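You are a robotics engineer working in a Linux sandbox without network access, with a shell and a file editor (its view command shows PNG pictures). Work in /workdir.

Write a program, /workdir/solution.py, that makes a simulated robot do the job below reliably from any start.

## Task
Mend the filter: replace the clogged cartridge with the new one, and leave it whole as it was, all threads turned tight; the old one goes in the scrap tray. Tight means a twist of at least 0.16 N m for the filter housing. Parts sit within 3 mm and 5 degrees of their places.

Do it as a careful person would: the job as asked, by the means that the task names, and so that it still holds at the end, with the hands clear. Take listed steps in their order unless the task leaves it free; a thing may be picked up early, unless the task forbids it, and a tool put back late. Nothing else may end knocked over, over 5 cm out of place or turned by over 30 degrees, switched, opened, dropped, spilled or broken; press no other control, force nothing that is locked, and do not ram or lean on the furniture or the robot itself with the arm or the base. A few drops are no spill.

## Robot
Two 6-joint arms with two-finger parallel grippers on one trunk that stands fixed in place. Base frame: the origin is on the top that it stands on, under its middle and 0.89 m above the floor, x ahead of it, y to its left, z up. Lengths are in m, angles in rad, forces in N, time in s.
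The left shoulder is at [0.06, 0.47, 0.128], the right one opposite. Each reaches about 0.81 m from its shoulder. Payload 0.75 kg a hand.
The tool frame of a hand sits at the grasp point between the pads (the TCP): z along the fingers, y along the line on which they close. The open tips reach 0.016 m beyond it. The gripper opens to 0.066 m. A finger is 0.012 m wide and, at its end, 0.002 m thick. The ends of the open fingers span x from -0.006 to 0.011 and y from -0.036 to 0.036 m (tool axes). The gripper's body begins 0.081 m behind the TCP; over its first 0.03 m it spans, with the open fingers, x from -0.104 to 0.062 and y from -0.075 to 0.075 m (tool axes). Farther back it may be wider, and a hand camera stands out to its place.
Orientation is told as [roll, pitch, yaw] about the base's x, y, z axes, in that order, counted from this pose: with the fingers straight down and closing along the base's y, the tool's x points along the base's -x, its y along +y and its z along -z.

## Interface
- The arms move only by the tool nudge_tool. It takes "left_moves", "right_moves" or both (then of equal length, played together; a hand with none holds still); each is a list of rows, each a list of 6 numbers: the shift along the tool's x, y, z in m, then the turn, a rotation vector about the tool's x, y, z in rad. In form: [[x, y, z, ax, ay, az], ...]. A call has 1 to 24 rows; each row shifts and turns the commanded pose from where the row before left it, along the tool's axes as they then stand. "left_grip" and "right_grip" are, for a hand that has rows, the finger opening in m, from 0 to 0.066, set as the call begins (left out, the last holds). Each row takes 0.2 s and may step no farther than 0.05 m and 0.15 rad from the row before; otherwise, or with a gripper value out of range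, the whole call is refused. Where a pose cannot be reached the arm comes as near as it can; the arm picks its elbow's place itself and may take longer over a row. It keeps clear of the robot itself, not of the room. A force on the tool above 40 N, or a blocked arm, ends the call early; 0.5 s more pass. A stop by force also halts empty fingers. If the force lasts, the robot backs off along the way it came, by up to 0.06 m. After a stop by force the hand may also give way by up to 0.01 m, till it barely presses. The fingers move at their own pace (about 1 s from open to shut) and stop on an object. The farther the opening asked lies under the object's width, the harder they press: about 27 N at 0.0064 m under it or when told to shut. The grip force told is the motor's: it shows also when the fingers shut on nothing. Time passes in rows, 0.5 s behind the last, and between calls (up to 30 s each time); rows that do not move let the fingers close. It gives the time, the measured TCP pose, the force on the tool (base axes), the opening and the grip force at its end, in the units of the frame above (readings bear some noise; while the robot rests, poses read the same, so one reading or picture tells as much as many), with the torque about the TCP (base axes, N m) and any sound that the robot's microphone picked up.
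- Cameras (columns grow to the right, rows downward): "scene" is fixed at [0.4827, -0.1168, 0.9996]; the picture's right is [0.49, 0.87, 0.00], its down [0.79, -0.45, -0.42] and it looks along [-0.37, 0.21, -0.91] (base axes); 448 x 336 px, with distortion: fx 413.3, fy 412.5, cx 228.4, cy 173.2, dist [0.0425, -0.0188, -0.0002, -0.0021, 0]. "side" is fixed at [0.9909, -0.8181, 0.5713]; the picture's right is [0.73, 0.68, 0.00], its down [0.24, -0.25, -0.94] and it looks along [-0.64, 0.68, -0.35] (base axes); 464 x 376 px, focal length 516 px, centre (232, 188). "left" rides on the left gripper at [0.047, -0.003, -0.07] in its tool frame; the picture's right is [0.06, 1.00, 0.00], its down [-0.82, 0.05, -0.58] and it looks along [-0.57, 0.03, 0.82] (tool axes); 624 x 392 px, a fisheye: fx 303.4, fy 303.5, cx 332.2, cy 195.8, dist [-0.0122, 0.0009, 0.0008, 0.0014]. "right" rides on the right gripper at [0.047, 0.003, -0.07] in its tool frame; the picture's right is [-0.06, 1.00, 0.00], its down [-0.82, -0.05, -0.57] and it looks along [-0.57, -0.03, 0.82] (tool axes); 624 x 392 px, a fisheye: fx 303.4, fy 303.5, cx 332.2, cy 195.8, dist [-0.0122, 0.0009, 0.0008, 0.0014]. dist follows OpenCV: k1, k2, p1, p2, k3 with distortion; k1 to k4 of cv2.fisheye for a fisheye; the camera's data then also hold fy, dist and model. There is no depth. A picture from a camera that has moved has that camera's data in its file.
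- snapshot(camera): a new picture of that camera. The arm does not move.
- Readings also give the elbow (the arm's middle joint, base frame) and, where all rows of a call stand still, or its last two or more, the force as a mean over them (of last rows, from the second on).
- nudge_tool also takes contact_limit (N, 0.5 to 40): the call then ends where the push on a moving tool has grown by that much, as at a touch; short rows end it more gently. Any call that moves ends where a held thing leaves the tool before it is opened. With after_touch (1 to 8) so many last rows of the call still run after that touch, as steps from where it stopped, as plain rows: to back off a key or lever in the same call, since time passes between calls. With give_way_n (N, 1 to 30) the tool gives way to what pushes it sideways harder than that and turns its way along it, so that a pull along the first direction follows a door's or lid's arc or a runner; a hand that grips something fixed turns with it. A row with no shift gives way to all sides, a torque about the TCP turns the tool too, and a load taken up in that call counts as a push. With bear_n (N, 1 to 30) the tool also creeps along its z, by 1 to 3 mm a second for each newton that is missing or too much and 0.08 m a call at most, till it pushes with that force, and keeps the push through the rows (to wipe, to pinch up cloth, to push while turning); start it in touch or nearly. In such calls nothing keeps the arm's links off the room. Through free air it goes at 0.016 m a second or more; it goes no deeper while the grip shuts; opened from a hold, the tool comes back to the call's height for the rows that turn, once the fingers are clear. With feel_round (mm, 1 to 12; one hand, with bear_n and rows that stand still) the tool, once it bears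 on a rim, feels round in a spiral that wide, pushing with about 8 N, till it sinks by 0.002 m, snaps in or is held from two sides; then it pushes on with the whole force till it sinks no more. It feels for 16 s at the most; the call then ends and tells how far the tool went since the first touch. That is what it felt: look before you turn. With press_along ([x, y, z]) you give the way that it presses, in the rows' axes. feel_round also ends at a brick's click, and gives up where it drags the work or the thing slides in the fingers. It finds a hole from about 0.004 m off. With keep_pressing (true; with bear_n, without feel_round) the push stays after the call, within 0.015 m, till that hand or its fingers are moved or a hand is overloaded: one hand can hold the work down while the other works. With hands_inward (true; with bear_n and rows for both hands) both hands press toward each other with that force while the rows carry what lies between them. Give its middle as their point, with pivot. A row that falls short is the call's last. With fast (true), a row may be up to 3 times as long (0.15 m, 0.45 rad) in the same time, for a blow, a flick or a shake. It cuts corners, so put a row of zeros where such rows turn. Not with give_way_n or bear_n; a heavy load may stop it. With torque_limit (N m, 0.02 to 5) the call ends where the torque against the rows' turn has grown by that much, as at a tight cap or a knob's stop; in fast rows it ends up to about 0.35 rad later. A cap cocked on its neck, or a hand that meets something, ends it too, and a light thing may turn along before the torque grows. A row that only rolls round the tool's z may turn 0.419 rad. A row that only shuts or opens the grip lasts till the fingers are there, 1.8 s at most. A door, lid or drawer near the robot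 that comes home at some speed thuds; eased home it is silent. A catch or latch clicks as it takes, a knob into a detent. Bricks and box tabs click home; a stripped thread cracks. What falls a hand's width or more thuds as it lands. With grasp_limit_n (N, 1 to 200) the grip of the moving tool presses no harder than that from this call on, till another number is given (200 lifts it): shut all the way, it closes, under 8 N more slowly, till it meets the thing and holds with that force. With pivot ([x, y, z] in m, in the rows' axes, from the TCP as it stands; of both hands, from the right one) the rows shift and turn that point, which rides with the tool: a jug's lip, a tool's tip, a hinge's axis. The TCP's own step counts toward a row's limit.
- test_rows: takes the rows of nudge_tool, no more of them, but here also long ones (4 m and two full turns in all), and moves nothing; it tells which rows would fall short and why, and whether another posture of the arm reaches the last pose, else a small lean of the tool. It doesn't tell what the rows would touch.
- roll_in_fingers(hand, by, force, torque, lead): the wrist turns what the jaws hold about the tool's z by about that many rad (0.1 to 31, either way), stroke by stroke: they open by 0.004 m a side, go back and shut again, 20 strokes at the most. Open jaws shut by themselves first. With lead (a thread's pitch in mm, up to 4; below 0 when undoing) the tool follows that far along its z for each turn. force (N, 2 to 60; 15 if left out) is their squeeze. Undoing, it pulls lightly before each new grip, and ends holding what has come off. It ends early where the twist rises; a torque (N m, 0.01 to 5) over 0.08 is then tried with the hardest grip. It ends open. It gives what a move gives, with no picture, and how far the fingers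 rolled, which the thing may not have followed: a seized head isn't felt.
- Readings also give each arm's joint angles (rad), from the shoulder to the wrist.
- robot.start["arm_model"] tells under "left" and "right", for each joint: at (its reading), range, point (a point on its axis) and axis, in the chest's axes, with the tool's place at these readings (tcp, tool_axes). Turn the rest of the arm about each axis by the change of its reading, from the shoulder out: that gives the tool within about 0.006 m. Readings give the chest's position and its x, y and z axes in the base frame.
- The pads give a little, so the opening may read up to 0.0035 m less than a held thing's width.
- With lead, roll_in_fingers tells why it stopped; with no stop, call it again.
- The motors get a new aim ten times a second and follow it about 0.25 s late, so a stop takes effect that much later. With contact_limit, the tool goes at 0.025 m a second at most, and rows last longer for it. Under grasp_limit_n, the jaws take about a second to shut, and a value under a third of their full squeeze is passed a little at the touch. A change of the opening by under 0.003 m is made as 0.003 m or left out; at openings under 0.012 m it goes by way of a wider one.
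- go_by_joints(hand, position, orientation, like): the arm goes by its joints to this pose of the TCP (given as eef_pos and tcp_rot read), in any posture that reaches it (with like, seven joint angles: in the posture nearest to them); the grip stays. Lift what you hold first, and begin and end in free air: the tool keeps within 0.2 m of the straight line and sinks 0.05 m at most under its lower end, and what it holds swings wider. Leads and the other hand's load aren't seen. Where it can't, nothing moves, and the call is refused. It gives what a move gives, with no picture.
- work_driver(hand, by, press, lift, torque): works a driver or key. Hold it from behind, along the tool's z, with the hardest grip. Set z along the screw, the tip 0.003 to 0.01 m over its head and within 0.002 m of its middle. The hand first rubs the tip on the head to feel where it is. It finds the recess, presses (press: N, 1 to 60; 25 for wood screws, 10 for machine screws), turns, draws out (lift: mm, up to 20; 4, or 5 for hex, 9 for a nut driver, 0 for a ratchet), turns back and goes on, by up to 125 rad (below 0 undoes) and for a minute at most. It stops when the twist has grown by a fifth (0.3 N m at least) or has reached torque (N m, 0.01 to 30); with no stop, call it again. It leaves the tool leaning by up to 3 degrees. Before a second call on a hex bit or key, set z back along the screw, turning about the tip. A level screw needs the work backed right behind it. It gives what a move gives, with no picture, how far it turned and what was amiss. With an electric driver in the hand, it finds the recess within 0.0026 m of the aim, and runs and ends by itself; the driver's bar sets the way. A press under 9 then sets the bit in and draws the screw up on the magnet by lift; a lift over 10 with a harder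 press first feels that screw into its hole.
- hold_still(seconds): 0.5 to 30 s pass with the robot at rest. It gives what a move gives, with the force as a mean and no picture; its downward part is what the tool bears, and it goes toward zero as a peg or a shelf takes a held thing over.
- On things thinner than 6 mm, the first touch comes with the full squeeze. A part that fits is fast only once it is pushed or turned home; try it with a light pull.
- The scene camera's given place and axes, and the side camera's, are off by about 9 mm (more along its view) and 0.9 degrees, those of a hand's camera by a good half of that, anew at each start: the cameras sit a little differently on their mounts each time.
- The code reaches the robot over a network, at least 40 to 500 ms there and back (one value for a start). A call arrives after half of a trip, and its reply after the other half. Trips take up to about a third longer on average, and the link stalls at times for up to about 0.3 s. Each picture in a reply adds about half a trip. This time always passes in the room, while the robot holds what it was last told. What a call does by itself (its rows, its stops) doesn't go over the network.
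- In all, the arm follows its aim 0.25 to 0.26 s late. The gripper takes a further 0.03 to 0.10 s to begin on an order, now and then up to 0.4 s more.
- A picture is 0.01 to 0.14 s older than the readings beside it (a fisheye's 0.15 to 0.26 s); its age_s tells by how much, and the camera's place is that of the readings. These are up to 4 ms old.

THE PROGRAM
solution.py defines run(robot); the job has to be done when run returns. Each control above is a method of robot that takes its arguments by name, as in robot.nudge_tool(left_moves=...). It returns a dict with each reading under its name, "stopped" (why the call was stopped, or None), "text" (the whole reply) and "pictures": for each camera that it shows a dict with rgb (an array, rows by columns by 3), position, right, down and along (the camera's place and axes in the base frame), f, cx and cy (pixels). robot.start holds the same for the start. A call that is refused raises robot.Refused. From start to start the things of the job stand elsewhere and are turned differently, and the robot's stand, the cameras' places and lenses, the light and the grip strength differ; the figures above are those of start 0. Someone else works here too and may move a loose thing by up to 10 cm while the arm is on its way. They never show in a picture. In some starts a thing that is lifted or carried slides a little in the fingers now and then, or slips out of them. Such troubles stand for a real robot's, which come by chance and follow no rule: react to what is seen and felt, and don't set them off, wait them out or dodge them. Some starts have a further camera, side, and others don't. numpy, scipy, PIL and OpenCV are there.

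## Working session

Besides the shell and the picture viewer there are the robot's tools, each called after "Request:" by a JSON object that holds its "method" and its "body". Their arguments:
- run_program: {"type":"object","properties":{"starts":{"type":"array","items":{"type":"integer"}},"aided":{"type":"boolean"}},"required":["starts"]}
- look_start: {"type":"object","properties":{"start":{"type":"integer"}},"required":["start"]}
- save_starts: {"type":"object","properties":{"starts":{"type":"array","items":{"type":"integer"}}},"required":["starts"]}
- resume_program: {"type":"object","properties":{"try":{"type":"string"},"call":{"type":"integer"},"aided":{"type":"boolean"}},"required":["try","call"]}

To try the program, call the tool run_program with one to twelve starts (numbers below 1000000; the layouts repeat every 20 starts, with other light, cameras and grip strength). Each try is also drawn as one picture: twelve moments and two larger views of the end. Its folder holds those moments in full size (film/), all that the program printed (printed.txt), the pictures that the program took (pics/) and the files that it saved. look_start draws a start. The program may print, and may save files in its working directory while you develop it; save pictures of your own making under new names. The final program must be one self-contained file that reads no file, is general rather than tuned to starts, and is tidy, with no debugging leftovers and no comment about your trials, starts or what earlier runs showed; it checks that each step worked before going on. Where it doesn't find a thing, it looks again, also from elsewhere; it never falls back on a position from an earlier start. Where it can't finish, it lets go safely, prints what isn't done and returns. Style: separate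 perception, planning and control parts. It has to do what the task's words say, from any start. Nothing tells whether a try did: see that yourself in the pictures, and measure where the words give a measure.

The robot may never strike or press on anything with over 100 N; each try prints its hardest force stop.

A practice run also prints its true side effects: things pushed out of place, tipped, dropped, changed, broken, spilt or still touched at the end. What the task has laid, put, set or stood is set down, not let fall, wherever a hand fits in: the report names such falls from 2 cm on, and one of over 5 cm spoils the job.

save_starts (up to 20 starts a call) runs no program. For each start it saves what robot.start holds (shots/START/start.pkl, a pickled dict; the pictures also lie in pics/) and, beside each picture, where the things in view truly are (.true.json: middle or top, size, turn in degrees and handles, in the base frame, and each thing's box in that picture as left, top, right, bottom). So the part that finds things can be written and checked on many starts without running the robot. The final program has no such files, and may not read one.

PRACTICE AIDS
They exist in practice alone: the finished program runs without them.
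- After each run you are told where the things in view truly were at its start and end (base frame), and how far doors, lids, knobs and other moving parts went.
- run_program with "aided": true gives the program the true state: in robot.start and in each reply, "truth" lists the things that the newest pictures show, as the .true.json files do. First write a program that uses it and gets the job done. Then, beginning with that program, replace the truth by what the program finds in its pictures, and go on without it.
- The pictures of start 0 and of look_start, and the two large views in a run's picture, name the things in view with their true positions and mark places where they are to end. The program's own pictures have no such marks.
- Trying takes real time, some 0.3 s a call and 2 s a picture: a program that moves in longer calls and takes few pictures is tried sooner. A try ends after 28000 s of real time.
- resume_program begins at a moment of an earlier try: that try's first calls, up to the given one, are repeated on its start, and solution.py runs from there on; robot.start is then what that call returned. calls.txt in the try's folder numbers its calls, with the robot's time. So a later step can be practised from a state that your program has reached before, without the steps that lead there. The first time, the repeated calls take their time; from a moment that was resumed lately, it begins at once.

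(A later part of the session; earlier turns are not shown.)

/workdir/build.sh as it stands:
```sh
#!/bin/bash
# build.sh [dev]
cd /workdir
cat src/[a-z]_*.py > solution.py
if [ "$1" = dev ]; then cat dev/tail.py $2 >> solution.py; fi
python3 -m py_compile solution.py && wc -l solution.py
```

View /workdir/v/z.png

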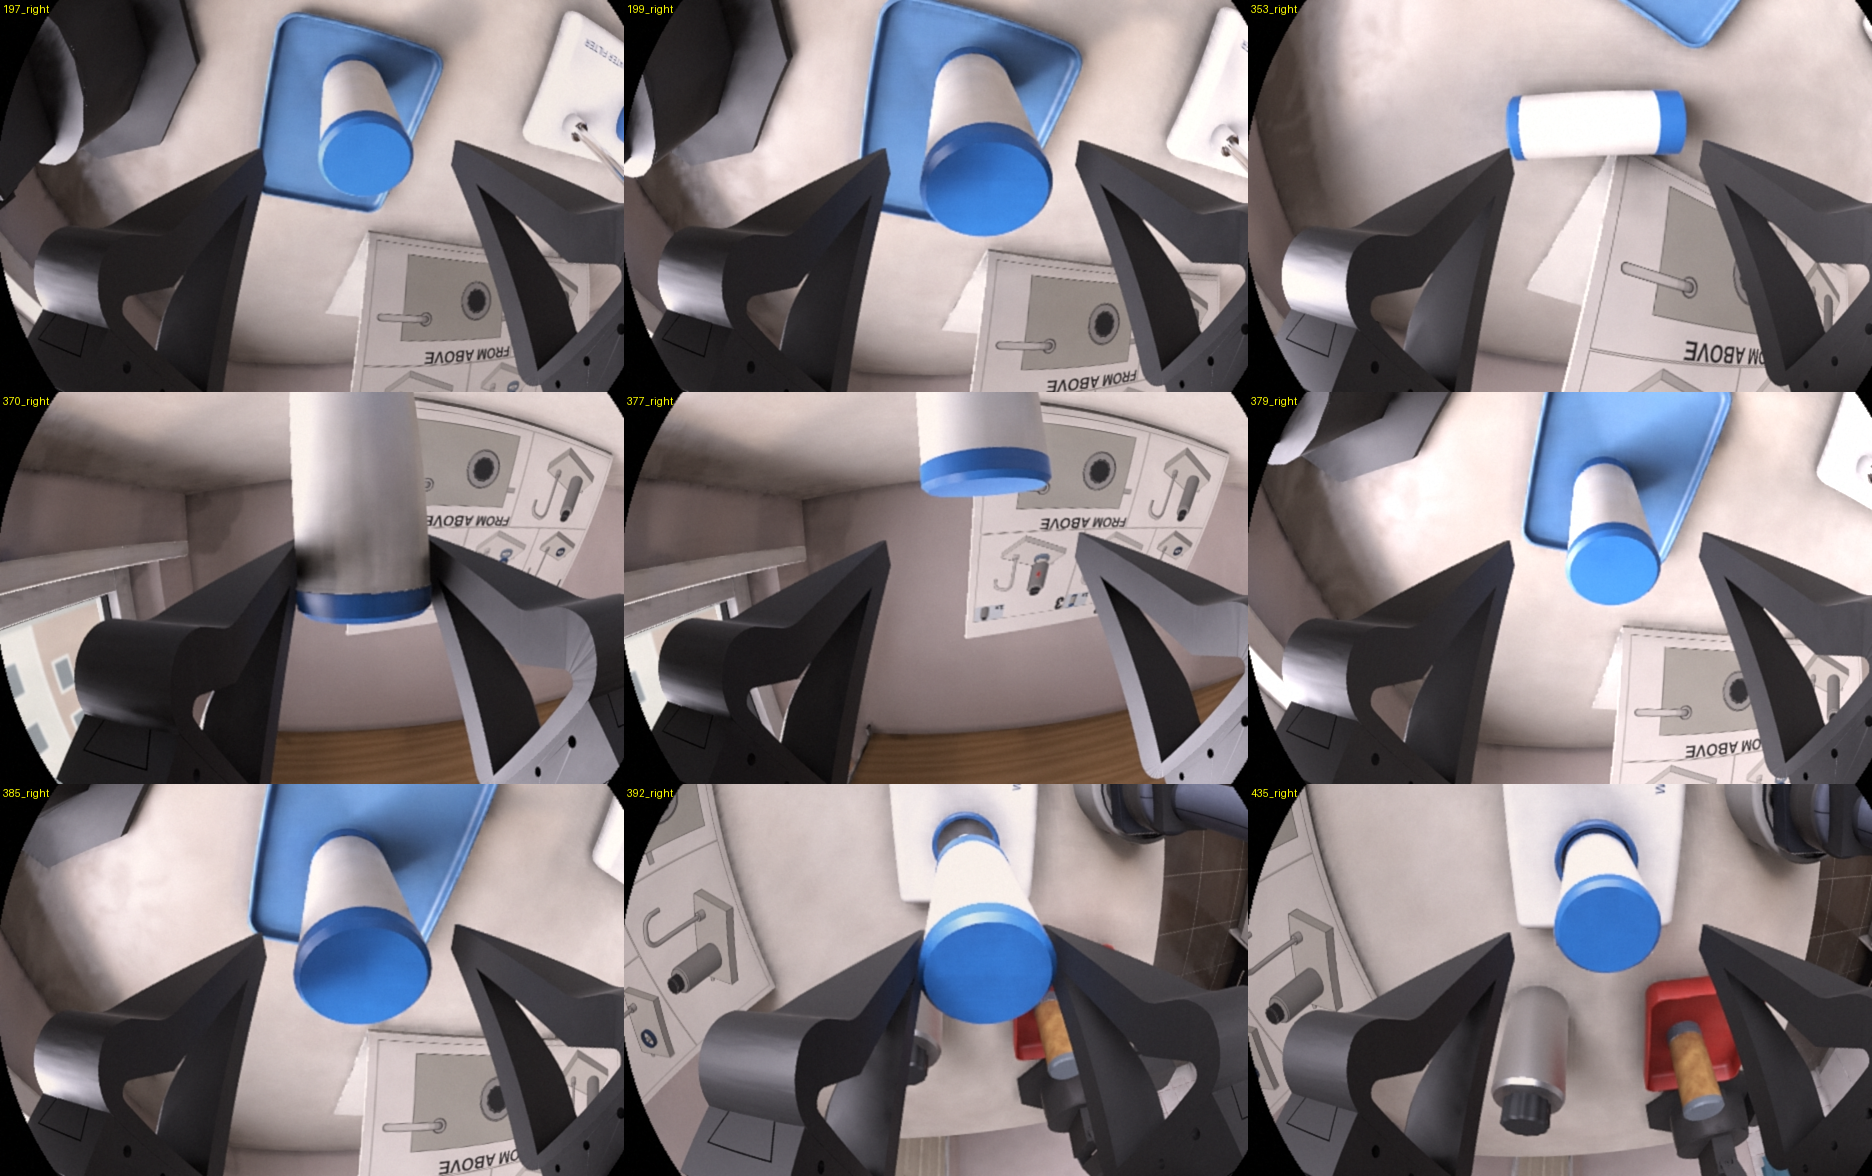

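View /workdir/v/m2.png

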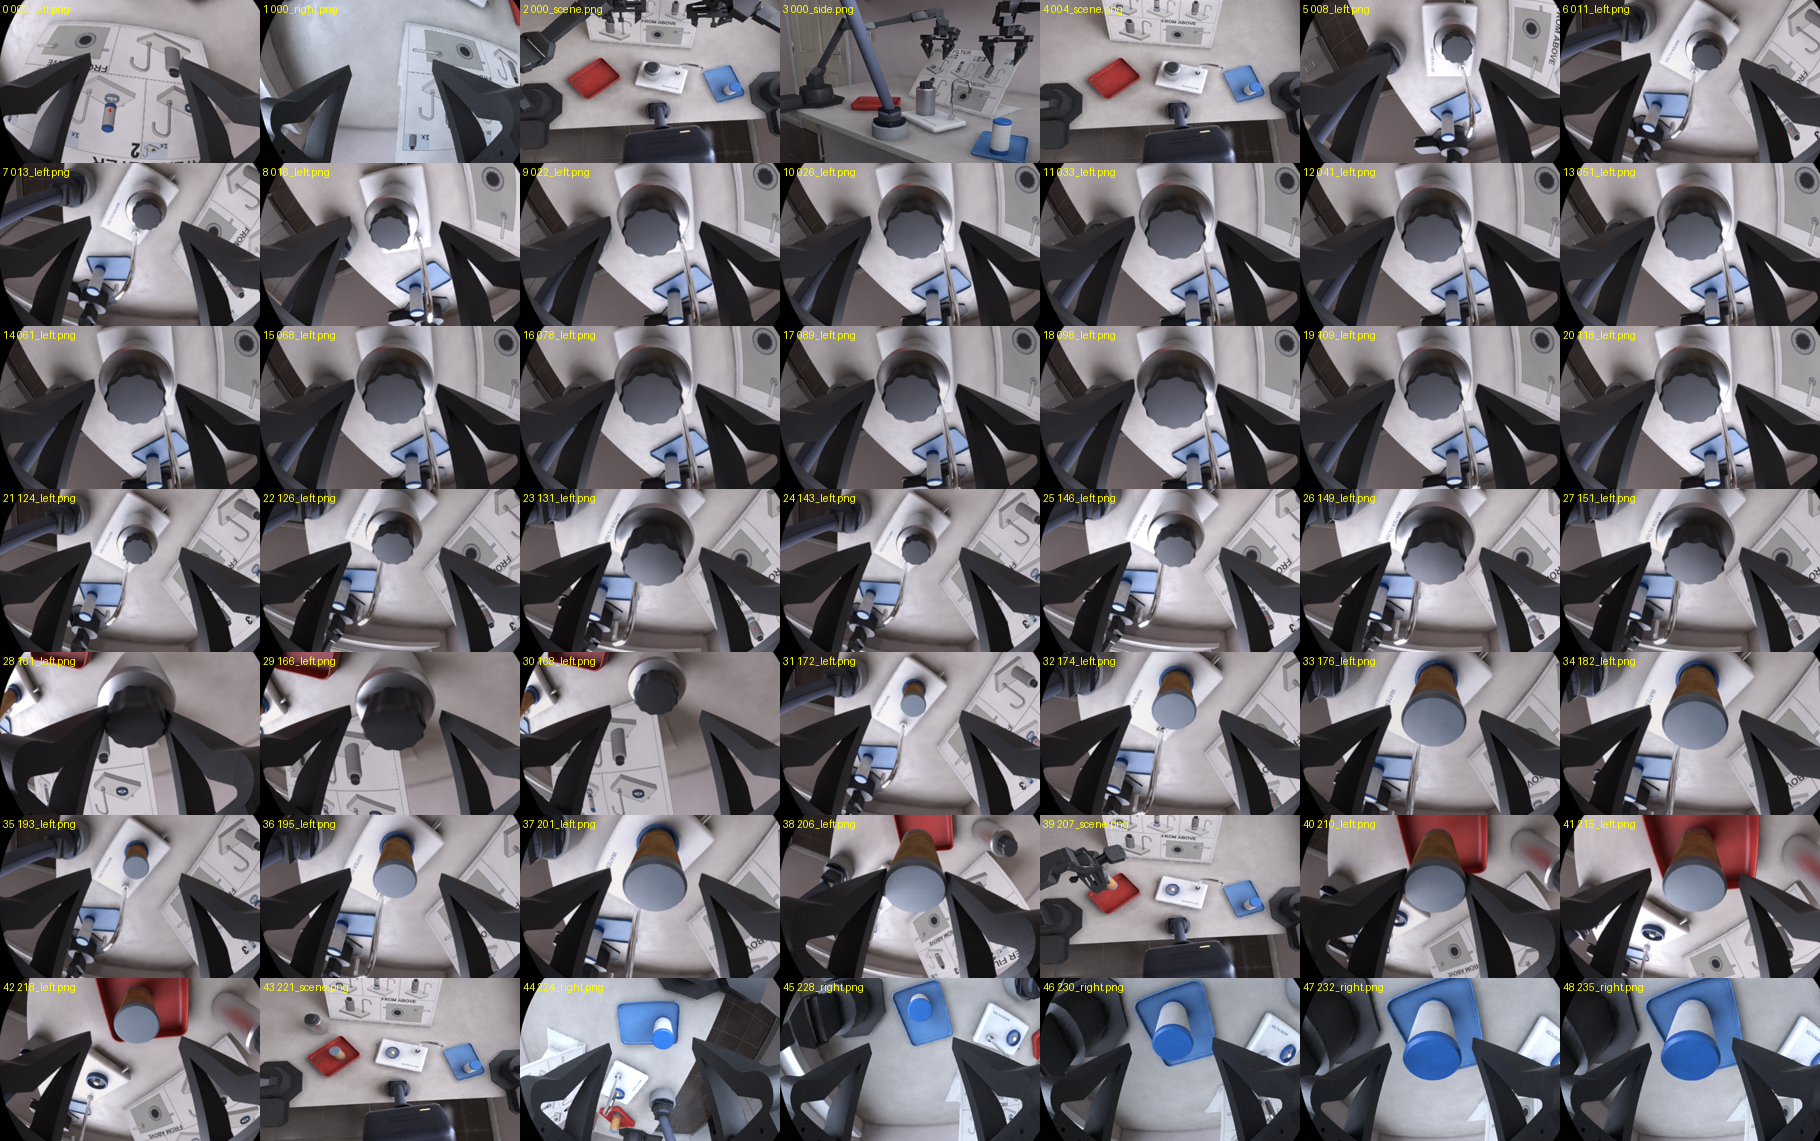

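View /workdir/v/m3.png

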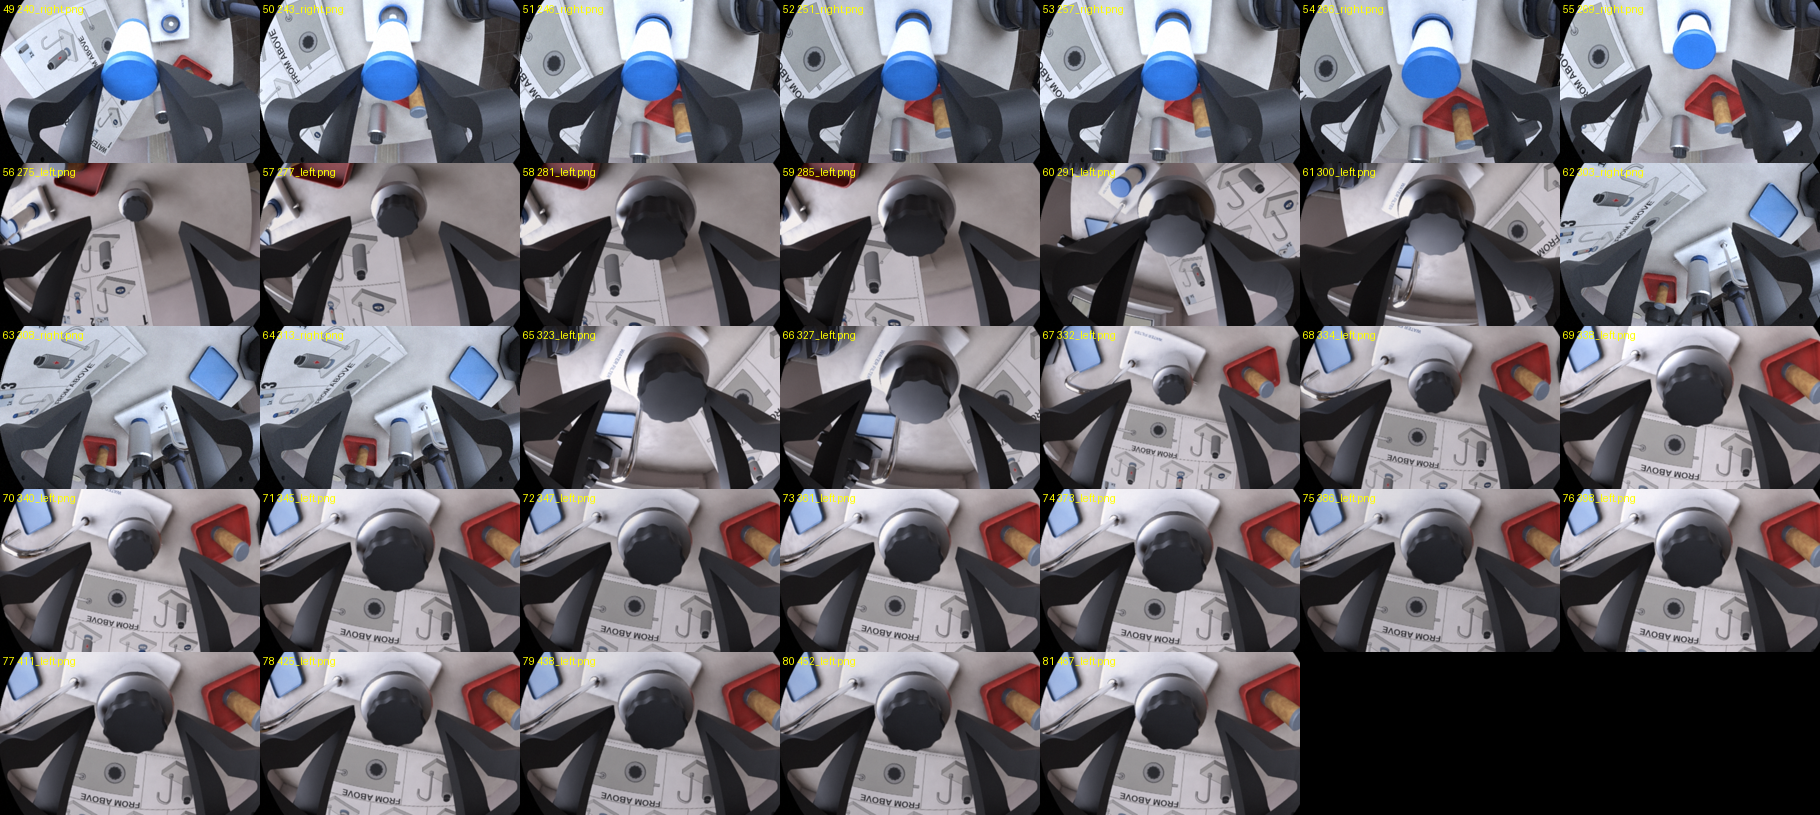

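```bash
cd /workdir; cp solution.py dev/solution_043.py; rm -rf dev/src_043; cp -r src dev/src_043; cat dev/tail.py; cat dev/exp_217.py; ls dev; ./build.sh dev
```

```text
# ---------------------------------------------------------------- development recorder (not in the final file)
import pickle, sys, traceback
np.set_printoptions(precision=4, suppress=True, linewidth=250)
_LOG, _PICS, _STATE = [], [], dict(truth={}, calls=0, t=0, pic=-1)
_MOVES = []
_NAMES = {"housing": "filter housing", "new cartridge": "new cartridge", "clogged cartridge": "clogged cartridge"}
def note(*a): _LOG.append(" ".join(str(x) for x in a))
def _mm(v): return np.round(np.asarray(v) * 1000, 1).tolist()
class _Robot:
    def __init__(s, r): s.r, s.start, s.Refused = r, r.start, r.Refused
    def __getattr__(s, name):
        def call(**kw):
            rep = getattr(s.r, name)(**kw); _STATE["calls"] += 1; _STATE["t"] = rep.get("t", _STATE["t"])
            if name == "snapshot":
                _STATE["pic"] += 1
                _STATE["truth"] = {t["name"]: t for t in rep.get("truth") or []}
                _PICS.append(dict(cam=kw["camera"], pic={k: v for k, v in rep["pictures"][kw["camera"]].items() if k != "rgb"},
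                                  png=cv2.imencode(".jpg", rep["pictures"][kw["camera"]]["rgb"], [1, 97])[1], truth=_STATE["truth"], fits=[], call=_STATE["calls"]))
            return rep
        return call
_send0 = Arm.send
def _send(s, rows, grip=None, **o):
    q0, a1 = s.joints, s.aim
    try: r = _send0(s, rows, grip, **o)
    except Slipped as e: note(f"#{_STATE['calls']} t{_STATE['t']} SLIP", e, _mm(s.pose()[0]), s.reply["text"].replace("\n", " | ")[:0], s.reply["stopped"], [l for l in s.reply["text"].split("\n") if "sound" in l]); raise
    _MOVES.append(dict(side=s.side, q0=q0, aim=a1, q1=s.joints, n=len(rows), o=o, grip=grip, stop=r, held=s.held is not None, lags=s.lags.copy(), ft=np.r_[s.reply[s.side + "_ft_force"], s.reply[s.side + "_ft_torque"]], J=s.linkage.chain(s.joints)[2], call=_STATE["calls"]))
    p, R = s.pose(); rep = s.reply
    extra = [l for l in rep["text"].split("\n") if l and not l.startswith(("left_", "right_", "chest", "t:", "truth"))]
    who = [f.name for f in traceback.extract_stack()[:-1] if not f.name.startswith(("_", "<", "run", "main", "follow", "swing", "settle"))][-3:]
    note(f"#{_STATE['calls']} t{rep['t']:.0f} {s.side[0]} {'/'.join(who)} n{len(rows)}", grip if grip is not None else "", {k: v for k, v in o.items() if k != 'press_along'} or "", "p", _mm(p), *(("foot", _mm(s.foot())) if s.held else ("gap", _mm(s.gap))), "Fz", rep[s.side + "_ft_force"][2], "Tz %.2f" % s.torque, ("STOP " + r[:110]) if r else "", [l[:150] for l in extra if l != r and not l.startswith("stopped")][1:] or "")
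    return r
Arm.send = _send
_search0 = search
def search(view, shape, guess, reach, *a):
    f = _search0(view, shape, guess, reach, *a)
    if shape in LYING.values(): return f
    t = _STATE["truth"].get(_NAMES.get(shape.name)); s = ""
    if t: s = "T %s tilt %s yaw %s err %s" % (t["centre"], t["tilt"], t["yaw"], _mm(f.below(shape.length / 2) - t["centre"] if shape.body and shape is not HOUSING else f.top - shape.length / 2 * UP - t["centre"]))
    note(f"   pic{_STATE['pic']} fit {shape.name} r{reach} sup {f.support:.2f} top", _mm(f.top), "d", _mm(f.top - guess.top), "ax", np.round(np.degrees(f.axis[:2]), 1), s)
    _PICS[-1]["fits"].append(dict(shape=shape.name, pose=(f.top, f.axis, f.spin, f.support), guess=(guess.top, guess.axis), reach=reach, args=a, origin=view.origin, axes=view.axes, clear=np.packbits(view.clear > 0)))
    return f
_look0 = Arm.look
def _look(s):
    old = s.seating; v = _look0(s)
    if s.seating != old: note("   seat", s.side, "%.2f" % s.seating, _mm(s.mount[0] - s.given_mount[0]))
    _PICS[-1].update(tool=s.pose(), gap=s.gap, joints=s.joints, offsets=s.offsets, mount=s.mount, held=s.held and (s.held.top, s.held.axis))
    return v
Arm.look = _look
_learn0 = Arm.learn_from
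def _learn(s, *a, **k):
    _learn0(s, *a, **k); note("      offs", np.round(s.offsets * 1000).astype(int).tolist(), "doubt", np.round(np.degrees(s.doubts()[0]), 1), _mm(s.doubts()[1]))
Arm.learn_from = _learn
def _step(name):
    f = getattr(Job, name)
    def _g(s, *a, **k):
        note("=====", name, "call", _STATE["calls"]); return f(s, *a, **k)
    setattr(Job, name, _g)
for _n in ("survey", "unscrew", "park_housing", "scrap_old", "fit_new", "refit_housing", "screw_on"): _step(_n)
_free0 = Job.free_hands
def _free(s):
    note("!!!!! TROUBLE", sys.exc_info()[1]); print("trouble at call", _STATE["calls"], sys.exc_info()[1]); return _free0(s)
Job.free_hands = _free
_tray0 = find_tray
def find_tray(views, colour, *a):
    t = _tray0(views, colour, *a); T = _STATE["truth"].get("scrap tray" if colour == "red" else "blue saucer tray")
    note("   tray", colour, len(views), None if t is None else _mm(t), T and T["centre"]); return t
_sif0 = search_in_fingers
def search_in_fingers(view, shape, pos, rot):
    f = _sif0(view, shape, pos, rot); note(f"   in fingers sup {f.support:.2f} top", _mm(f.top), "ax", np.round(np.degrees(f.axis[:2]), 1)); return f
_way0 = way_to_neck
def way_to_neck(arm, foot):
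    w = _way0(arm, foot); h, c = _STATE["truth"].get("filter housing"), _STATE["truth"].get("new cartridge")
    note("   WAY", None if w is None else _mm(w), "housing", h and (h["centre"], h["tilt"]), "cartridge", c and (c["centre"], c["tilt"])); return w
_sl0 = search_lying
def search_lying(view, shape, middles):
    f = _sl0(view, shape, middles); t = _STATE["truth"].get(_NAMES.get(shape.name))
    fl = fit_contours(view, LYING[shape], Pose(f.below(0.0978), -f.axis), 0.08, 0.01)
    note(f"   pic{_STATE['pic']} lying {shape.name} sup {f.support:.2f} flipped {fl.support:.2f} top", _mm(f.top), "axis", f.axis.round(2), t and (t["centre"], t["tilt"], "err", _mm(f.below(shape.length / 2) - t["centre"])))
    _PICS[-1]["fits"].append(dict(shape="lying " + shape.name, pose=(f.top, f.axis, f.spin, f.support), origin=view.origin, axes=view.axes, clear=np.packbits(view.clear > 0)))
    return f
_run0 = run
def run(robot):
    try: _run0(_Robot(robot))
    except Exception: traceback.print_exc(limit=-3, file=sys.stdout)
    print("calls", _STATE["calls"], "pics", len(_PICS), "t", _STATE["t"])
    open("trace.txt", "w").write("\n".join(_LOG) + "\n"); pickle.dump(_PICS, open("pics.pkl", "wb")); pickle.dump(_MOVES, open("moves.pkl", "wb"))

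# ---- practice only: go on from the moment after the slip
def _run0(robot):
    now = robot.start
    robot.start = pickle.load(open("/workdir/shots/217/start.pkl", "rb"))
    job = Job(robot)
    for arm in job.arms:
        arm.joints = np.array(now[arm.side + "_joint angles"])[JOINTS]; arm.read(now); arm.aim = arm.joints
    job.main, job.helper = job.arms
    job.spares_tray, job.scrap_tray = np.array([0.18, -0.299, 0]), np.array([0.156, 0.191, 0])
    job.neck = Part(NECK, [0.142, -0.018, RIM_HEIGHT])
    job.parts[NEW] = Part(NEW, [0.144, -0.287, 0.12]); job.parts[NEW].sure = False
    job.helper.look()
    print(job.attempt(job.fit_new))
ana1.py
base.py
cal.py
crop.py
ctl0.py
e1.py
e2.py
e3.py
e4.py
e5.py
e6.py
evalfit.py
exp_217.py
exp_topple.py
exp_topple2.py
falsefit.py
fits.py
geo.py
land.py
lib.py
lyfit.py
lying.py
moved.py
mv.py
peek.py
prof.py
refit.py
sheet.py
show.py
solution_017.py
solution_020_dev.py
solution_030.py
solution_039.py
solution_043.py
src_019
src_022
src_039
src_043
t1.py
t_lying_reg.py
t_restart.py
t_slant.py
tail.py
top.py
traytest.py
1491 solution.py
```

Request:
{"method": "run_program", "body": {"starts": [312], "aided": true}}

```text
start 312: the program ran to its end; ended at 615 s after 382 calls; force stops 0; side effects: none; picture: runs/044_start312/film.png
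truly, at the start (base frame, m): water filter base middle [0.149, -0.016, 0.098], turned -103.0 degrees; new cartridge middle [0.136, -0.258, 0.057], turned -110.0 degrees; filter housing middle [0.159, 0.029, 0.093], turned -103.0 degrees; scrap top [0.085, 0.258, 0.004], turned -96.0 degrees; water filter leaflet middle [0.461, -0.09, 0.133], turned -111.0 degrees; blue saucer tray middle [0.172, -0.272, 0.006], turned -110.0 degrees; scrap tray middle [0.085, 0.258, 0.015], turned -96.0 degrees
truly, at the end (base frame, m): water filter base middle [0.149, -0.016, 0.098], turned -103.0 degrees; new cartridge middle [0.159, 0.03, 0.078], turned -30.0 degrees; filter housing middle [0.159, 0.029, 0.093], turned 30.0 degrees; clogged cartridge middle [0.099, 0.253, 0.057], turned -106.0 degrees; scrap top [0.085, 0.257, 0.004], turned -96.0 degrees; blue saucer tray middle [0.172, -0.272, 0.006], turned -110.0 degrees; scrap tray middle [0.085, 0.257, 0.015], turned -96.0 degrees
The filter has its new cartridge and is tight; the old one is in the scrap tray.
calls 382 pics 72 t 615.0
```

```bash
cd /workdir; grep -n "=====\|SLIP\|TROUBLE" runs/044_start312/trace.txt; sed -n 160,195p runs/043_start312/calls.txt; awk '/===== fit_new/,/===== refit/' runs/044_start312/trace.txt | cut -c1-220 | head -50
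```

```text
1:===== survey call 0
13:===== unscrew call 10
105:===== park_housing call 96
144:===== scrap_old call 130
177:===== fit_new call 159
231:===== refit_housing call 200
290:===== screw_on call 252
160 258.6 s snapshot
161 264.2 s nudge_tool
162 267.2 s nudge_tool
163 267.3 s snapshot
164 270.8 s nudge_tool
165 270.9 s snapshot
166 273.1 s nudge_tool
167 273.2 s snapshot
168 275.0 s nudge_tool
169 277.6 s nudge_tool
170 278.4 s nudge_tool
171 279.8 s nudge_tool
172 281.4 s nudge_tool
173 283.4 s nudge_tool
174 284.1 s nudge_tool
175 285.6 s nudge_tool
176 287.4 s nudge_tool
177 287.5 s snapshot
178 290.9 s nudge_tool
179 291.0 s snapshot
180 294.7 s nudge_tool
181 294.8 s snapshot
182 299.0 s nudge_tool
183 299.1 s snapshot
184 303.0 s nudge_tool
185 303.1 s snapshot
186 305.2 s nudge_tool
187 306.6 s nudge_tool
188 307.4 s nudge_tool
189 308.8 s nudge_tool
190 310.4 s nudge_tool
191 313.9 s nudge_tool
192 314.0 s snapshot
193 335.2 s nudge_tool
194 338.2 s nudge_tool
195 340.0 s nudge_tool
===== fit_new call 159
#161 t263 r show_fingertips/travel/go n36   p [173.0, -324.1, 251.2] gap 66.0 Fz 3.7 Tz 0.08  
   seat right 0.95 [4.2, -8.6, -4.5]
#164 t271 r spot/travel/go n36   p [160.7, -290.2, 249.1] gap 66.0 Fz -3.4 Tz -0.10  
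   pic37 fit new cartridge r0.04 sup 0.33 top [149.9, -253.2, 112.9] d [-46.1, 38.8, 3.9] ax [3.  2.3] T [0.136, -0.258, 0.057] tilt 0 yaw -110.0 err [11.2, 2.7, 3.5]
   pic37 fit new cartridge r0.14 sup 0.81 top [142.4, -258.0, 107.0] d [-53.6, 34.0, -2.0] ax [-2.2 -1.1] T [0.136, -0.258, 0.057] tilt 0 yaw -110.0 err [8.4, 1.0, -2.5]
      offs [0, 1, 1, 20, 29, 0] doubt 1.0 4.6
#166 t275 r reach_for/straddle/go n9   p [115.8, -264.2, 147.4] gap 66.0 Fz 3.5 Tz -0.06  
   pic38 fit new cartridge r0.025 sup 0.86 top [132.9, -259.8, 106.5] d [1.7, 4.3, -2.5] ax [-1.4  0.7] T [0.136, -0.258, 0.057] tilt 0 yaw -110.0 err [-1.8, -2.5, -3.0]
      offs [0, 1, -1, 41, 23, 15] doubt 0.5 2.0
#168 t278 r straddle/centre/go n8   p [127.6, -255.7, 110.0] gap 66.0 Fz 3.4 Tz 0.09  
#169 t279 r straddle/centre/trim n4   p [126.7, -258.2, 109.2] gap 66.0 Fz 2.5 Tz 0.06  
   pic39 fit new cartridge r0.015 sup 0.90 top [128.8, -257.4, 107.9] d [1.7, 0.0, -1.1] ax [-0.2  0.1] T [0.136, -0.258, 0.057] tilt 0 yaw -110.0 err [-7.0, 0.5, -1.6]
      offs [0, 0, -2, 40, 24, 20] doubt 0.4 1.2
#171 t281 r straddle/centre/trim n4   p [129.2, -257.5, 109.1] gap 66.0 Fz 3.1 Tz 0.04  
   pic40 fit new cartridge r0.015 sup 0.89 top [129.1, -257.1, 108.2] d [0.6, 0.2, -0.8] ax [-0.2  0.1] T [0.136, -0.258, 0.057] tilt 0 yaw -110.0 err [-6.7, 0.8, -1.3]
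      offs [0, 1, -4, 41, 24, 20] doubt 0.3 1.0
#173 t283 r fit_new/take/grip n1 0  p [129.3, -257.2, 109.1] gap 40.8 Fz 3.4 Tz 0.00  
#174 t286 r attempt/fit_new/go n14   p [128.6, -258.6, 320.6] foot [127.8, -260.2, 215.5] Fz -5.3 Tz -0.08  
#175 t292 r spot/carry/go n24   p [235.5, -28.4, 316.2] foot [236.3, -26.4, 211.1] Fz 9.0 Tz 0.11  
   pic41 fit new cartridge r0.008 sup 0.63 top [235.0, -29.0, 315.6] d [0.2, 0.2, -0.2] ax [-0.3 -1.4] T [0.244, -0.031, 0.263] tilt 1 yaw -42.0 err [-8.7, 3.3, 0.1]
   pic41 fit neck r0.04 sup 1.00 top [147.9, 28.4, 35.6] d [-6.3, -0.6, -1.4] ax [-0.5  0.2] 
      offs [0, 1, -4, 41, 24, 20] doubt 1.2 3.9
#177 t295 r fit_new/carry/go n9   p [148.4, 29.2, 323.6] foot [152.6, 48.3, 220.1] Fz -9.0 Tz 0.03  
#178 t297 r fit_new/carry/go n9   p [148.3, 27.0, 220.2] foot [148.7, 28.7, 114.9] Fz 2.6 Tz -0.03  
   pic42 fit new cartridge r0.008 sup 0.65 top [147.9, 25.9, 220.0] d [0.0, 0.0, 0.0] ax [ 0.2 -1.1] T [0.157, 0.026, 0.167] tilt 1 yaw -31.0 err [-9.3, 1.0, 0.5]
   pic42 fit neck r0.02 sup 1.00 top [149.4, 29.9, 36.1] d [1.2, 2.0, -0.9] ax [-0.5 -0.5] 
      offs [0, 1, -4, 41, 16, 31] doubt 1.0 4.2
#180 t300 r enter_neck/carry/go n9   p [149.9, 31.0, 154.2] foot [149.7, 31.1, 48.9] Fz 2.7 Tz 0.06  
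   pic43 fit new cartridge r0.008 sup 0.76 top [149.4, 29.6, 153.6] d [0.0, 0.0, -0.0] ax [ 0.2 -0.1] T [0.159, 0.027, 0.101] tilt 1 yaw -30.0 err [-9.8, 2.7, 0.1]
   pic43 fit neck r0.015 sup 0.95 top [149.5, 32.3, 37.5] d [0.0, -0.4, 0.5] ax [-0.1 -0.8] 
      offs [0, 1, -4, 40, 18, 32] doubt 0.9 3.6
#182 t302 r fit_new/enter_neck/trim n5   p [150.5, 32.8, 151.9] foot [150.3, 33.4, 46.6] Fz -0.3 Tz -0.04  
   pic44 fit new cartridge r0.008 sup 0.75 top [150.0, 31.8, 151.8] d [0.0, -0.1, 0.1] ax [ 0.1 -0.4] T [0.159, 0.029, 0.099] tilt 0 yaw -30.0 err [-9.1, 3.1, 0.3]
   pic44 fit neck r0.015 sup 0.97 top [149.9, 32.1, 36.9] d [0.2, 0.3, -0.1] ax [ 0.  -0.7] 
      offs [0, 1, -4, 40, 18, 33] doubt 0.8 3.3
#184 t304 r fit_new/enter_neck/trim n4   p [150.7, 33.9, 151.2] foot [150.5, 34.9, 45.9] Fz -2.2 Tz -0.00  
#185 t306 r fit_new/enter_neck/trim n4   p [151.3, 32.6, 150.8] foot [151.3, 32.8, 45.5] Fz -1.0 Tz -0.02  
#186 t307 r fit_new/enter_neck/trim n4   p [149.7, 34.2, 150.4] foot [149.3, 35.2, 45.1] Fz 1.7 Tz -0.03  
#187 t308 r fit_new/enter_neck/trim n4   p [150.4, 32.6, 150.3] foot [150.3, 32.9, 45.0] Fz -2.1 Tz 0.00  
   pic45 fit new cartridge r0.008 sup 0.76 top [149.9, 31.6, 149.9] d [-0.0, 0.0, -0.0] ax [ 0.1 -0.2] T [0.159, 0.029, 0.097] tilt 1 yaw -30.0 err [-9.2, 2.7, 0.4]
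   pic45 fit neck r0.015 sup 0.98 top [149.8, 31.9, 36.8] d [-0.1, -0.2, -0.2] ax [-0.1 -0.6] 
      offs [0, 1, -4, 40, 18, 33] doubt 0.8 3.0
#189 t310 r fit_new/enter_neck/trim n4   p [150.7, 34.5, 150.1] foot [150.8, 35.5, 44.8] Fz 0.3 Tz -0.03  
#190 t312 r fit_new/enter_neck/trim n4   p [150.2, 33.2, 149.6] foot [149.9, 33.5, 44.3] Fz 0.5 Tz -0.01  
#191 t313 r fit_new/enter_neck/dip n6   p [150.6, 33.9, 135.1] foot [150.0, 31.6, 29.8] Fz 2.6 Tz -0.02  
#192 t316 r enter_neck/lower/go n9   p [149.8, 33.0, 130.9] foot [150.3, 34.0, 25.7] Fz 9.1 Tz 0.00  
#193 t317 r release/open_fingers/grip n1 0.044800000000000006  p [150.1, 31.8, 127.3] gap 44.8 Fz 2.2 Tz -0.00  
#194 t318 r release/open_fingers/grip n1 0.066  p [149.8, 31.7, 127.1] gap 66.0 Fz 1.9 Tz -0.00  
   pic46 fit new cartridge r0.02 sup 0.79 top [150.1, 31.5, 130.4] d [0.1, -1.2, -0.3] ax [-0.1 -1.1] T [0.159, 0.03, 0.078] tilt 0 yaw -30.0 err [-8.9, 2.6, -0.1]
```

Request:
{"method": "run_program", "body": {"starts": [416,417,418,419,420,421,422,423,432,433,437,452], "aided": true}}

```text
start 416: the program ran to its end; ended at 681 s after 356 calls; force stops 0; side effects: none; picture: runs/045_start416/film.png
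truly, at the start (base frame, m): water filter base middle [0.184, 0.012, 0.098], turned 82.0 degrees; new cartridge middle [0.16, 0.316, 0.057], turned 123.0 degrees; filter housing middle [0.178, -0.033, 0.093], turned 82.0 degrees; scrap top [0.168, -0.267, 0.004], turned 59.0 degrees; scrap tray middle [0.168, -0.267, 0.015], turned 59.0 degrees; blue saucer tray middle [0.128, 0.295, 0.006], turned 123.0 degrees
truly, at the end (base frame, m): water filter base middle [0.184, 0.012, 0.098], turned 82.0 degrees; new cartridge middle [0.179, -0.034, 0.078], turned 45.0 degrees; filter housing middle [0.178, -0.034, 0.093], turned -156.0 degrees; clogged cartridge middle [0.173, -0.256, 0.057], turned 70.0 degrees; scrap top [0.168, -0.267, 0.004], turned 59.0 degrees; scrap tray middle [0.168, -0.267, 0.015], turned 59.0 degrees; blue saucer tray middle [0.129, 0.295, 0.006], turned 123.0 degrees
The filter has its new cartridge and is tight; the old one is in the scrap tray.
calls 356 pics 69 t 680.5

start 417: the program ran to its end; ended at 611 s after 355 calls; force stops 0; side effects: none; picture: runs/045_start417/film.png
truly, at the start (base frame, m): water filter base middle [0.149, -0.063, 0.098], turned -80.0 degrees; new cartridge middle [0.144, -0.287, 0.057], turned -109.0 degrees; filter housing middle [0.142, -0.018, 0.093], turned -80.0 degrees; scrap top [0.156, 0.191, 0.004], turned -77.0 degrees; water filter leaflet middle [0.445, -0.166, 0.133], turned -87.0 degrees; scrap tray middle [0.156, 0.191, 0.015], turned -77.0 degrees; blue saucer tray middle [0.18, -0.299, 0.006], turned -109.0 degrees
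truly, at the end (base frame, m): water filter base middle [0.149, -0.063, 0.098], turned -81.0 degrees; new cartridge middle [0.142, -0.017, 0.078], turned -28.0 degrees; filter housing middle [0.142, -0.017, 0.093], turned 56.0 degrees; clogged cartridge middle [0.15, 0.189, 0.057], turned -72.0 degrees; scrap top [0.156, 0.191, 0.004], turned -77.0 degrees; blue saucer tray middle [0.18, -0.299, 0.006], turned -109.0 degrees; water filter leaflet middle [0.445, -0.166, 0.133], turned -87.0 degrees; scrap tray middle [0.156, 0.191, 0.015], turned -77.0 degrees
The filter has its new cartridge and is tight; the old one is in the scrap tray.
calls 355 pics 67 t 610.7

start 418: the program ran to its end; ended at 712 s after 352 calls; force stops 0; side effects: none; picture: runs/045_start418/film.png
truly, at the start (base frame, m): water filter base middle [0.228, -0.016, 0.098], turned -52.0 degrees; new cartridge middle [0.159, -0.273, 0.057], turned -76.0 degrees; filter housing middle [0.199, 0.02, 0.093], turned -52.0 degrees; scrap top [0.113, 0.252, 0.004], turned -125.0 degrees; water filter leaflet middle [0.496, -0.002, 0.133], turned -90.0 degrees; blue saucer tray middle [0.195, -0.263, 0.006], turned -76.0 degrees; scrap tray middle [0.113, 0.252, 0.015], turned -125.0 degrees
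truly, at the end (base frame, m): water filter base middle [0.227, -0.016, 0.098], turned -52.0 degrees; new cartridge middle [0.199, 0.02, 0.078], turned -3.0 degrees; filter housing middle [0.199, 0.021, 0.093], turned 81.0 degrees; clogged cartridge middle [0.112, 0.247, 0.057], turned -56.0 degrees; scrap top [0.113, 0.252, 0.004], turned -125.0 degrees; blue saucer tray middle [0.195, -0.263, 0.006], turned -75.0 degrees; scrap tray middle [0.113, 0.252, 0.015], turned -125.0 degrees
The filter has its new cartridge and is tight; the old one is in the scrap tray.
calls 352 pics 64 t 711.7

start 419: the program ran to its end; ended at 575 s after 359 calls; force stops 0; side effects: none; picture: runs/045_start419/film.png
truly, at the start (base frame, m): water filter base middle [0.218, 0.016, 0.098], turned -93.0 degrees; new cartridge middle [0.116, -0.263, 0.057], turned -108.0 degrees; filter housing middle [0.221, 0.062, 0.093], turned -93.0 degrees; scrap top [0.072, 0.267, 0.004], turned -98.0 degrees; water filter leaflet middle [0.465, -0.047, 0.133], turned -94.0 degrees; scrap tray middle [0.072, 0.267, 0.015], turned -98.0 degrees; blue saucer tray middle [0.152, -0.275, 0.006], turned -108.0 degrees
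truly, at the end (base frame, m): water filter base middle [0.218, 0.017, 0.098], turned -94.0 degrees; new cartridge middle [0.221, 0.063, 0.078], turned -31.0 degrees; filter housing middle [0.221, 0.063, 0.093], turned 36.0 degrees; clogged cartridge middle [0.08, 0.263, 0.057], turned -116.0 degrees; scrap top [0.072, 0.267, 0.004], turned -98.0 degrees; blue saucer tray middle [0.152, -0.275, 0.006], turned -108.0 degrees; scrap tray middle [0.072, 0.267, 0.015], turned -98.0 degrees
The filter has its new cartridge and is tight; the old one is in the scrap tray.
calls 359 pics 66 t 575.2

start 420: the program ran to its end; ended at 828 s after 445 calls; force stops 0; side effects: none; picture: runs/045_start420/film.png
truly, at the start (base frame, m): water filter base middle [0.204, 0.009, 0.098], turned 99.0 degrees; new cartridge middle [0.124, 0.279, 0.057], turned 98.0 degrees; filter housing middle [0.212, -0.037, 0.093], turned 99.0 degrees; scrap top [0.075, -0.234, 0.004], turned 81.0 degrees; scrap tray middle [0.075, -0.234, 0.015], turned 81.0 degrees; blue saucer tray middle [0.086, 0.273, 0.006], turned 98.0 degrees
truly, at the end (base frame, m): water filter base middle [0.204, 0.006, 0.098], turned 99.0 degrees; new cartridge middle [0.211, -0.039, 0.078], turned 26.0 degrees; filter housing middle [0.211, -0.039, 0.093], turned -29.0 degrees; clogged cartridge middle [0.091, -0.241, 0.057], turned 113.0 degrees; scrap top [0.075, -0.234, 0.004], turned 81.0 degrees; blue saucer tray middle [0.086, 0.273, 0.006], turned 98.0 degrees; scrap tray middle [0.075, -0.234, 0.015], turned 81.0 degrees
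trouble at call 123 the housing has slipped out of the fingers
trouble at call 255 the housing has slipped out of the fingers
The filter has its new cartridge and is tight; the old one is in the scrap tray.
calls 445 pics 85 t 827.5

start 421: the program ran to its end; ended at 610 s after 370 calls; force stops 0; side effects: none; picture: runs/045_start421/film.png
truly, at the start (base frame, m): water filter base middle [0.148, -0.011, 0.098], turned -77.0 degrees; new cartridge middle [0.041, -0.251, 0.057], turned -97.0 degrees; filter housing middle [0.138, 0.034, 0.093], turned -77.0 degrees; scrap top [0.121, 0.268, 0.004], turned -68.0 degrees; water filter leaflet middle [0.368, -0.097, 0.133], turned -93.0 degrees; scrap tray middle [0.121, 0.268, 0.015], turned -68.0 degrees; blue saucer tray middle [0.079, -0.255, 0.006], turned -97.0 degrees
truly, at the end (base frame, m): water filter base middle [0.148, -0.011, 0.098], turned -77.0 degrees; new cartridge middle [0.138, 0.034, 0.078], turned -21.0 degrees; filter housing middle [0.138, 0.034, 0.093], turned 18.0 degrees; clogged cartridge middle [0.118, 0.257, 0.057], turned -72.0 degrees; scrap top [0.121, 0.268, 0.004], turned -68.0 degrees; scrap tray middle [0.121, 0.268, 0.015], turned -68.0 degrees; water filter leaflet middle [0.368, -0.097, 0.133], turned -93.0 degrees; blue saucer tray middle [0.079, -0.255, 0.006], turned -97.0 degrees
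The filter has its new cartridge and is tight; the old one is in the scrap tray.
calls 370 pics 69 t 609.6

start 422: the program ran to its end; ended at 599 s after 384 calls; force stops 0; side effects: none; picture: runs/045_start422/film.png
truly, at the start (base frame, m): water filter base middle [0.187, -0.016, 0.098], turned -121.0 degrees; new cartridge middle [0.153, -0.269, 0.057], turned -86.0 degrees; filter housing middle [0.211, 0.023, 0.093], turned -121.0 degrees; scrap top [0.196, 0.263, 0.004], turned -63.0 degrees; water filter leaflet middle [0.471, -0.077, 0.133], turned -79.0 degrees; scrap tray middle [0.196, 0.263, 0.015], turned -63.0 degrees; blue saucer tray middle [0.191, -0.266, 0.006], turned -86.0 degrees
truly, at the end (base frame, m): water filter base middle [0.187, -0.016, 0.098], turned -121.0 degrees; new cartridge middle [0.211, 0.024, 0.078], turned -6.0 degrees; filter housing middle [0.211, 0.023, 0.093], turned 20.0 degrees; clogged cartridge middle [0.183, 0.284, 0.057], turned -105.0 degrees; scrap top [0.196, 0.263, 0.004], turned -63.0 degrees; scrap tray middle [0.196, 0.263, 0.015], turned -63.0 degrees; blue saucer tray middle [0.191, -0.266, 0.006], turned -86.0 degrees
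trouble at call 96 the housing has slipped out of the fingers
trouble at call 171 the new cartridge has slipped out of the fingers
The filter has its new cartridge and is tight; the old one is in the scrap tray.
calls 384 pics 74 t 598.7

start 423: the program ran to its end; ended at 694 s after 382 calls; force stops 0; side effects: none; picture: runs/045_start423/film.png
truly, at the start (base frame, m): water filter base middle [0.266, -0.043, 0.098], turned -78.0 degrees; new cartridge middle [0.08, -0.284, 0.057], turned -119.0 degrees; filter housing middle [0.257, 0.002, 0.093], turned -78.0 degrees; scrap top [0.081, 0.223, 0.004], turned -70.0 degrees; water filter leaflet middle [0.494, -0.124, 0.133], turned -94.0 degrees; scrap tray middle [0.081, 0.223, 0.015], turned -70.0 degrees; blue saucer tray middle [0.113, -0.303, 0.006], turned -119.0 degrees
truly, at the end (base frame, m): water filter base middle [0.266, -0.043, 0.098], turned -78.0 degrees; new cartridge middle [0.257, 0.002, 0.078], turned -56.0 degrees; filter housing middle [0.257, 0.002, 0.093], turned 44.0 degrees; clogged cartridge middle [0.072, 0.224, 0.057], turned -98.0 degrees; scrap top [0.081, 0.223, 0.004], turned -70.0 degrees; blue saucer tray middle [0.113, -0.303, 0.006], turned -119.0 degrees; scrap tray middle [0.081, 0.223, 0.015], turned -70.0 degrees; water filter leaflet middle [0.494, -0.124, 0.133], turned -94.0 degrees
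trouble at call 102 the housing has slipped out of the fingers
The filter has its new cartridge and is tight; the old one is in the scrap tray.
calls 382 pics 71 t 694.2

start 432: the program ran to its end; ended at 1894 s after 528 calls; force stops 0; side effects: none; picture: runs/045_start432/film.png
truly, at the start (base frame, m): water filter base middle [0.149, -0.016, 0.098], turned -103.0 degrees; new cartridge middle [0.136, -0.258, 0.057], turned -111.0 degrees; filter housing middle [0.159, 0.029, 0.093], turned -103.0 degrees; scrap top [0.085, 0.258, 0.004], turned -96.0 degrees; water filter leaflet middle [0.461, -0.09, 0.133], turned -111.0 degrees; blue saucer tray middle [0.172, -0.272, 0.006], turned -111.0 degrees; scrap tray middle [0.085, 0.258, 0.015], turned -96.0 degrees
truly, at the end (base frame, m): water filter base middle [0.149, -0.016, 0.098], turned -103.0 degrees; new cartridge middle [0.159, 0.029, 0.078], turned -29.0 degrees; filter housing middle [0.382, 0.131, 0.031], turned -46.0 degrees; clogged cartridge middle [0.09, 0.275, 0.057], turned -115.0 degrees; scrap top [0.085, 0.257, 0.004], turned -96.0 degrees; water filter leaflet middle [0.461, -0.09, 0.133], turned -111.0 degrees; blue saucer tray middle [0.172, -0.272, 0.006], turned -111.0 degrees; scrap tray middle [0.085, 0.257, 0.015], turned -96.0 degrees
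trouble at call 182 the housing has slipped out of the fingers
trouble at call 199 the housing can't be found
trouble at call 262 the housing can't be found
trouble at call 322 the housing can't be found
trouble at call 375 the housing can't be found
trouble at call 432 the housing can't be found
trouble at call 481 the housing can't be found
trouble at call 524 the housing can't be found
Stopped: the housing can't be found. Not done: put the housing back; turn the housing tight.
calls 528 pics 122 t 1894.4

start 433: the program ran to its end; ended at 593 s after 356 calls; force stops 0; side effects: none; picture: runs/045_start433/film.png
truly, at the start (base frame, m): water filter base middle [0.158, -0.035, 0.098], turned -108.0 degrees; new cartridge middle [0.081, -0.28, 0.057], turned -74.0 degrees; filter housing middle [0.171, 0.009, 0.093], turned -108.0 degrees; scrap top [0.17, 0.238, 0.004], turned -53.0 degrees; water filter leaflet middle [0.431, 0.035, 0.133], turned -99.0 degrees; blue saucer tray middle [0.117, -0.27, 0.006], turned -74.0 degrees; scrap tray middle [0.17, 0.238, 0.015], turned -53.0 degrees
truly, at the end (base frame, m): water filter base middle [0.158, -0.035, 0.098], turned -107.0 degrees; new cartridge middle [0.172, 0.01, 0.078], turned 2.0 degrees; filter housing middle [0.171, 0.009, 0.093], turned 26.0 degrees; clogged cartridge middle [0.167, 0.238, 0.057], turned -98.0 degrees; scrap top [0.17, 0.238, 0.004], turned -53.0 degrees; scrap tray middle [0.17, 0.238, 0.015], turned -53.0 degrees; blue saucer tray middle [0.117, -0.27, 0.006], turned -74.0 degrees
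The filter has its new cartridge and is tight; the old one is in the scrap tray.
calls 356 pics 70 t 593.0

start 437: the program ran to its end; ended at 647 s after 366 calls; force stops 0; side effects: none; picture: runs/045_start437/film.png
truly, at the start (base frame, m): water filter base middle [0.149, -0.063, 0.098], turned -80.0 degrees; new cartridge middle [0.144, -0.287, 0.057], turned -109.0 degrees; filter housing middle [0.142, -0.018, 0.093], turned -80.0 degrees; scrap top [0.156, 0.191, 0.004], turned -77.0 degrees; water filter leaflet middle [0.444, -0.166, 0.133], turned -87.0 degrees; scrap tray middle [0.156, 0.191, 0.015], turned -77.0 degrees; blue saucer tray middle [0.18, -0.299, 0.006], turned -109.0 degrees
truly, at the end (base frame, m): water filter base middle [0.149, -0.063, 0.098], turned -80.0 degrees; new cartridge middle [0.142, -0.017, 0.078], turned -28.0 degrees; filter housing middle [0.141, -0.018, 0.093], turned 49.0 degrees; clogged cartridge middle [0.16, 0.153, 0.057], turned -72.0 degrees; scrap top [0.156, 0.191, 0.004], turned -77.0 degrees; blue saucer tray middle [0.18, -0.299, 0.006], turned -109.0 degrees; water filter leaflet middle [0.444, -0.166, 0.133], turned -87.0 degrees; scrap tray middle [0.156, 0.191, 0.015], turned -77.0 degrees
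The filter has its new cartridge and is tight; the old one is in the scrap tray.
calls 366 pics 67 t 646.5

start 452: the program ran to its end; ended at 788 s after 402 calls; force stops 0; side effects: none; picture: runs/045_start452/film.png
truly, at the start (base frame, m): water filter base middle [0.149, -0.016, 0.098], turned -103.0 degrees; new cartridge middle [0.136, -0.258, 0.057], turned -111.0 degrees; filter housing middle [0.159, 0.029, 0.093], turned -103.0 degrees; scrap top [0.085, 0.258, 0.004], turned -96.0 degrees; water filter leaflet middle [0.461, -0.09, 0.133], turned -111.0 degrees; blue saucer tray middle [0.172, -0.272, 0.006], turned -111.0 degrees; scrap tray middle [0.085, 0.258, 0.015], turned -96.0 degrees
truly, at the end (base frame, m): water filter base middle [0.149, -0.016, 0.098], turned -103.0 degrees; new cartridge middle [0.16, 0.029, 0.078], turned -22.0 degrees; filter housing middle [0.159, 0.029, 0.093], turned 15.0 degrees; clogged cartridge middle [0.085, 0.25, 0.057], turned -113.0 degrees; scrap top [0.085, 0.257, 0.004], turned -96.0 degrees; blue saucer tray middle [0.172, -0.272, 0.006], turned -111.0 degrees; scrap tray middle [0.085, 0.257, 0.015], turned -96.0 degrees
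trouble at call 156 the new cartridge has slipped out of the fingers
trouble at call 173 the new cartridge has slipped out of the fingers
The filter has its new cartridge and is tight; the old one is in the scrap tray.
calls 402 pics 78 t 787.9
```

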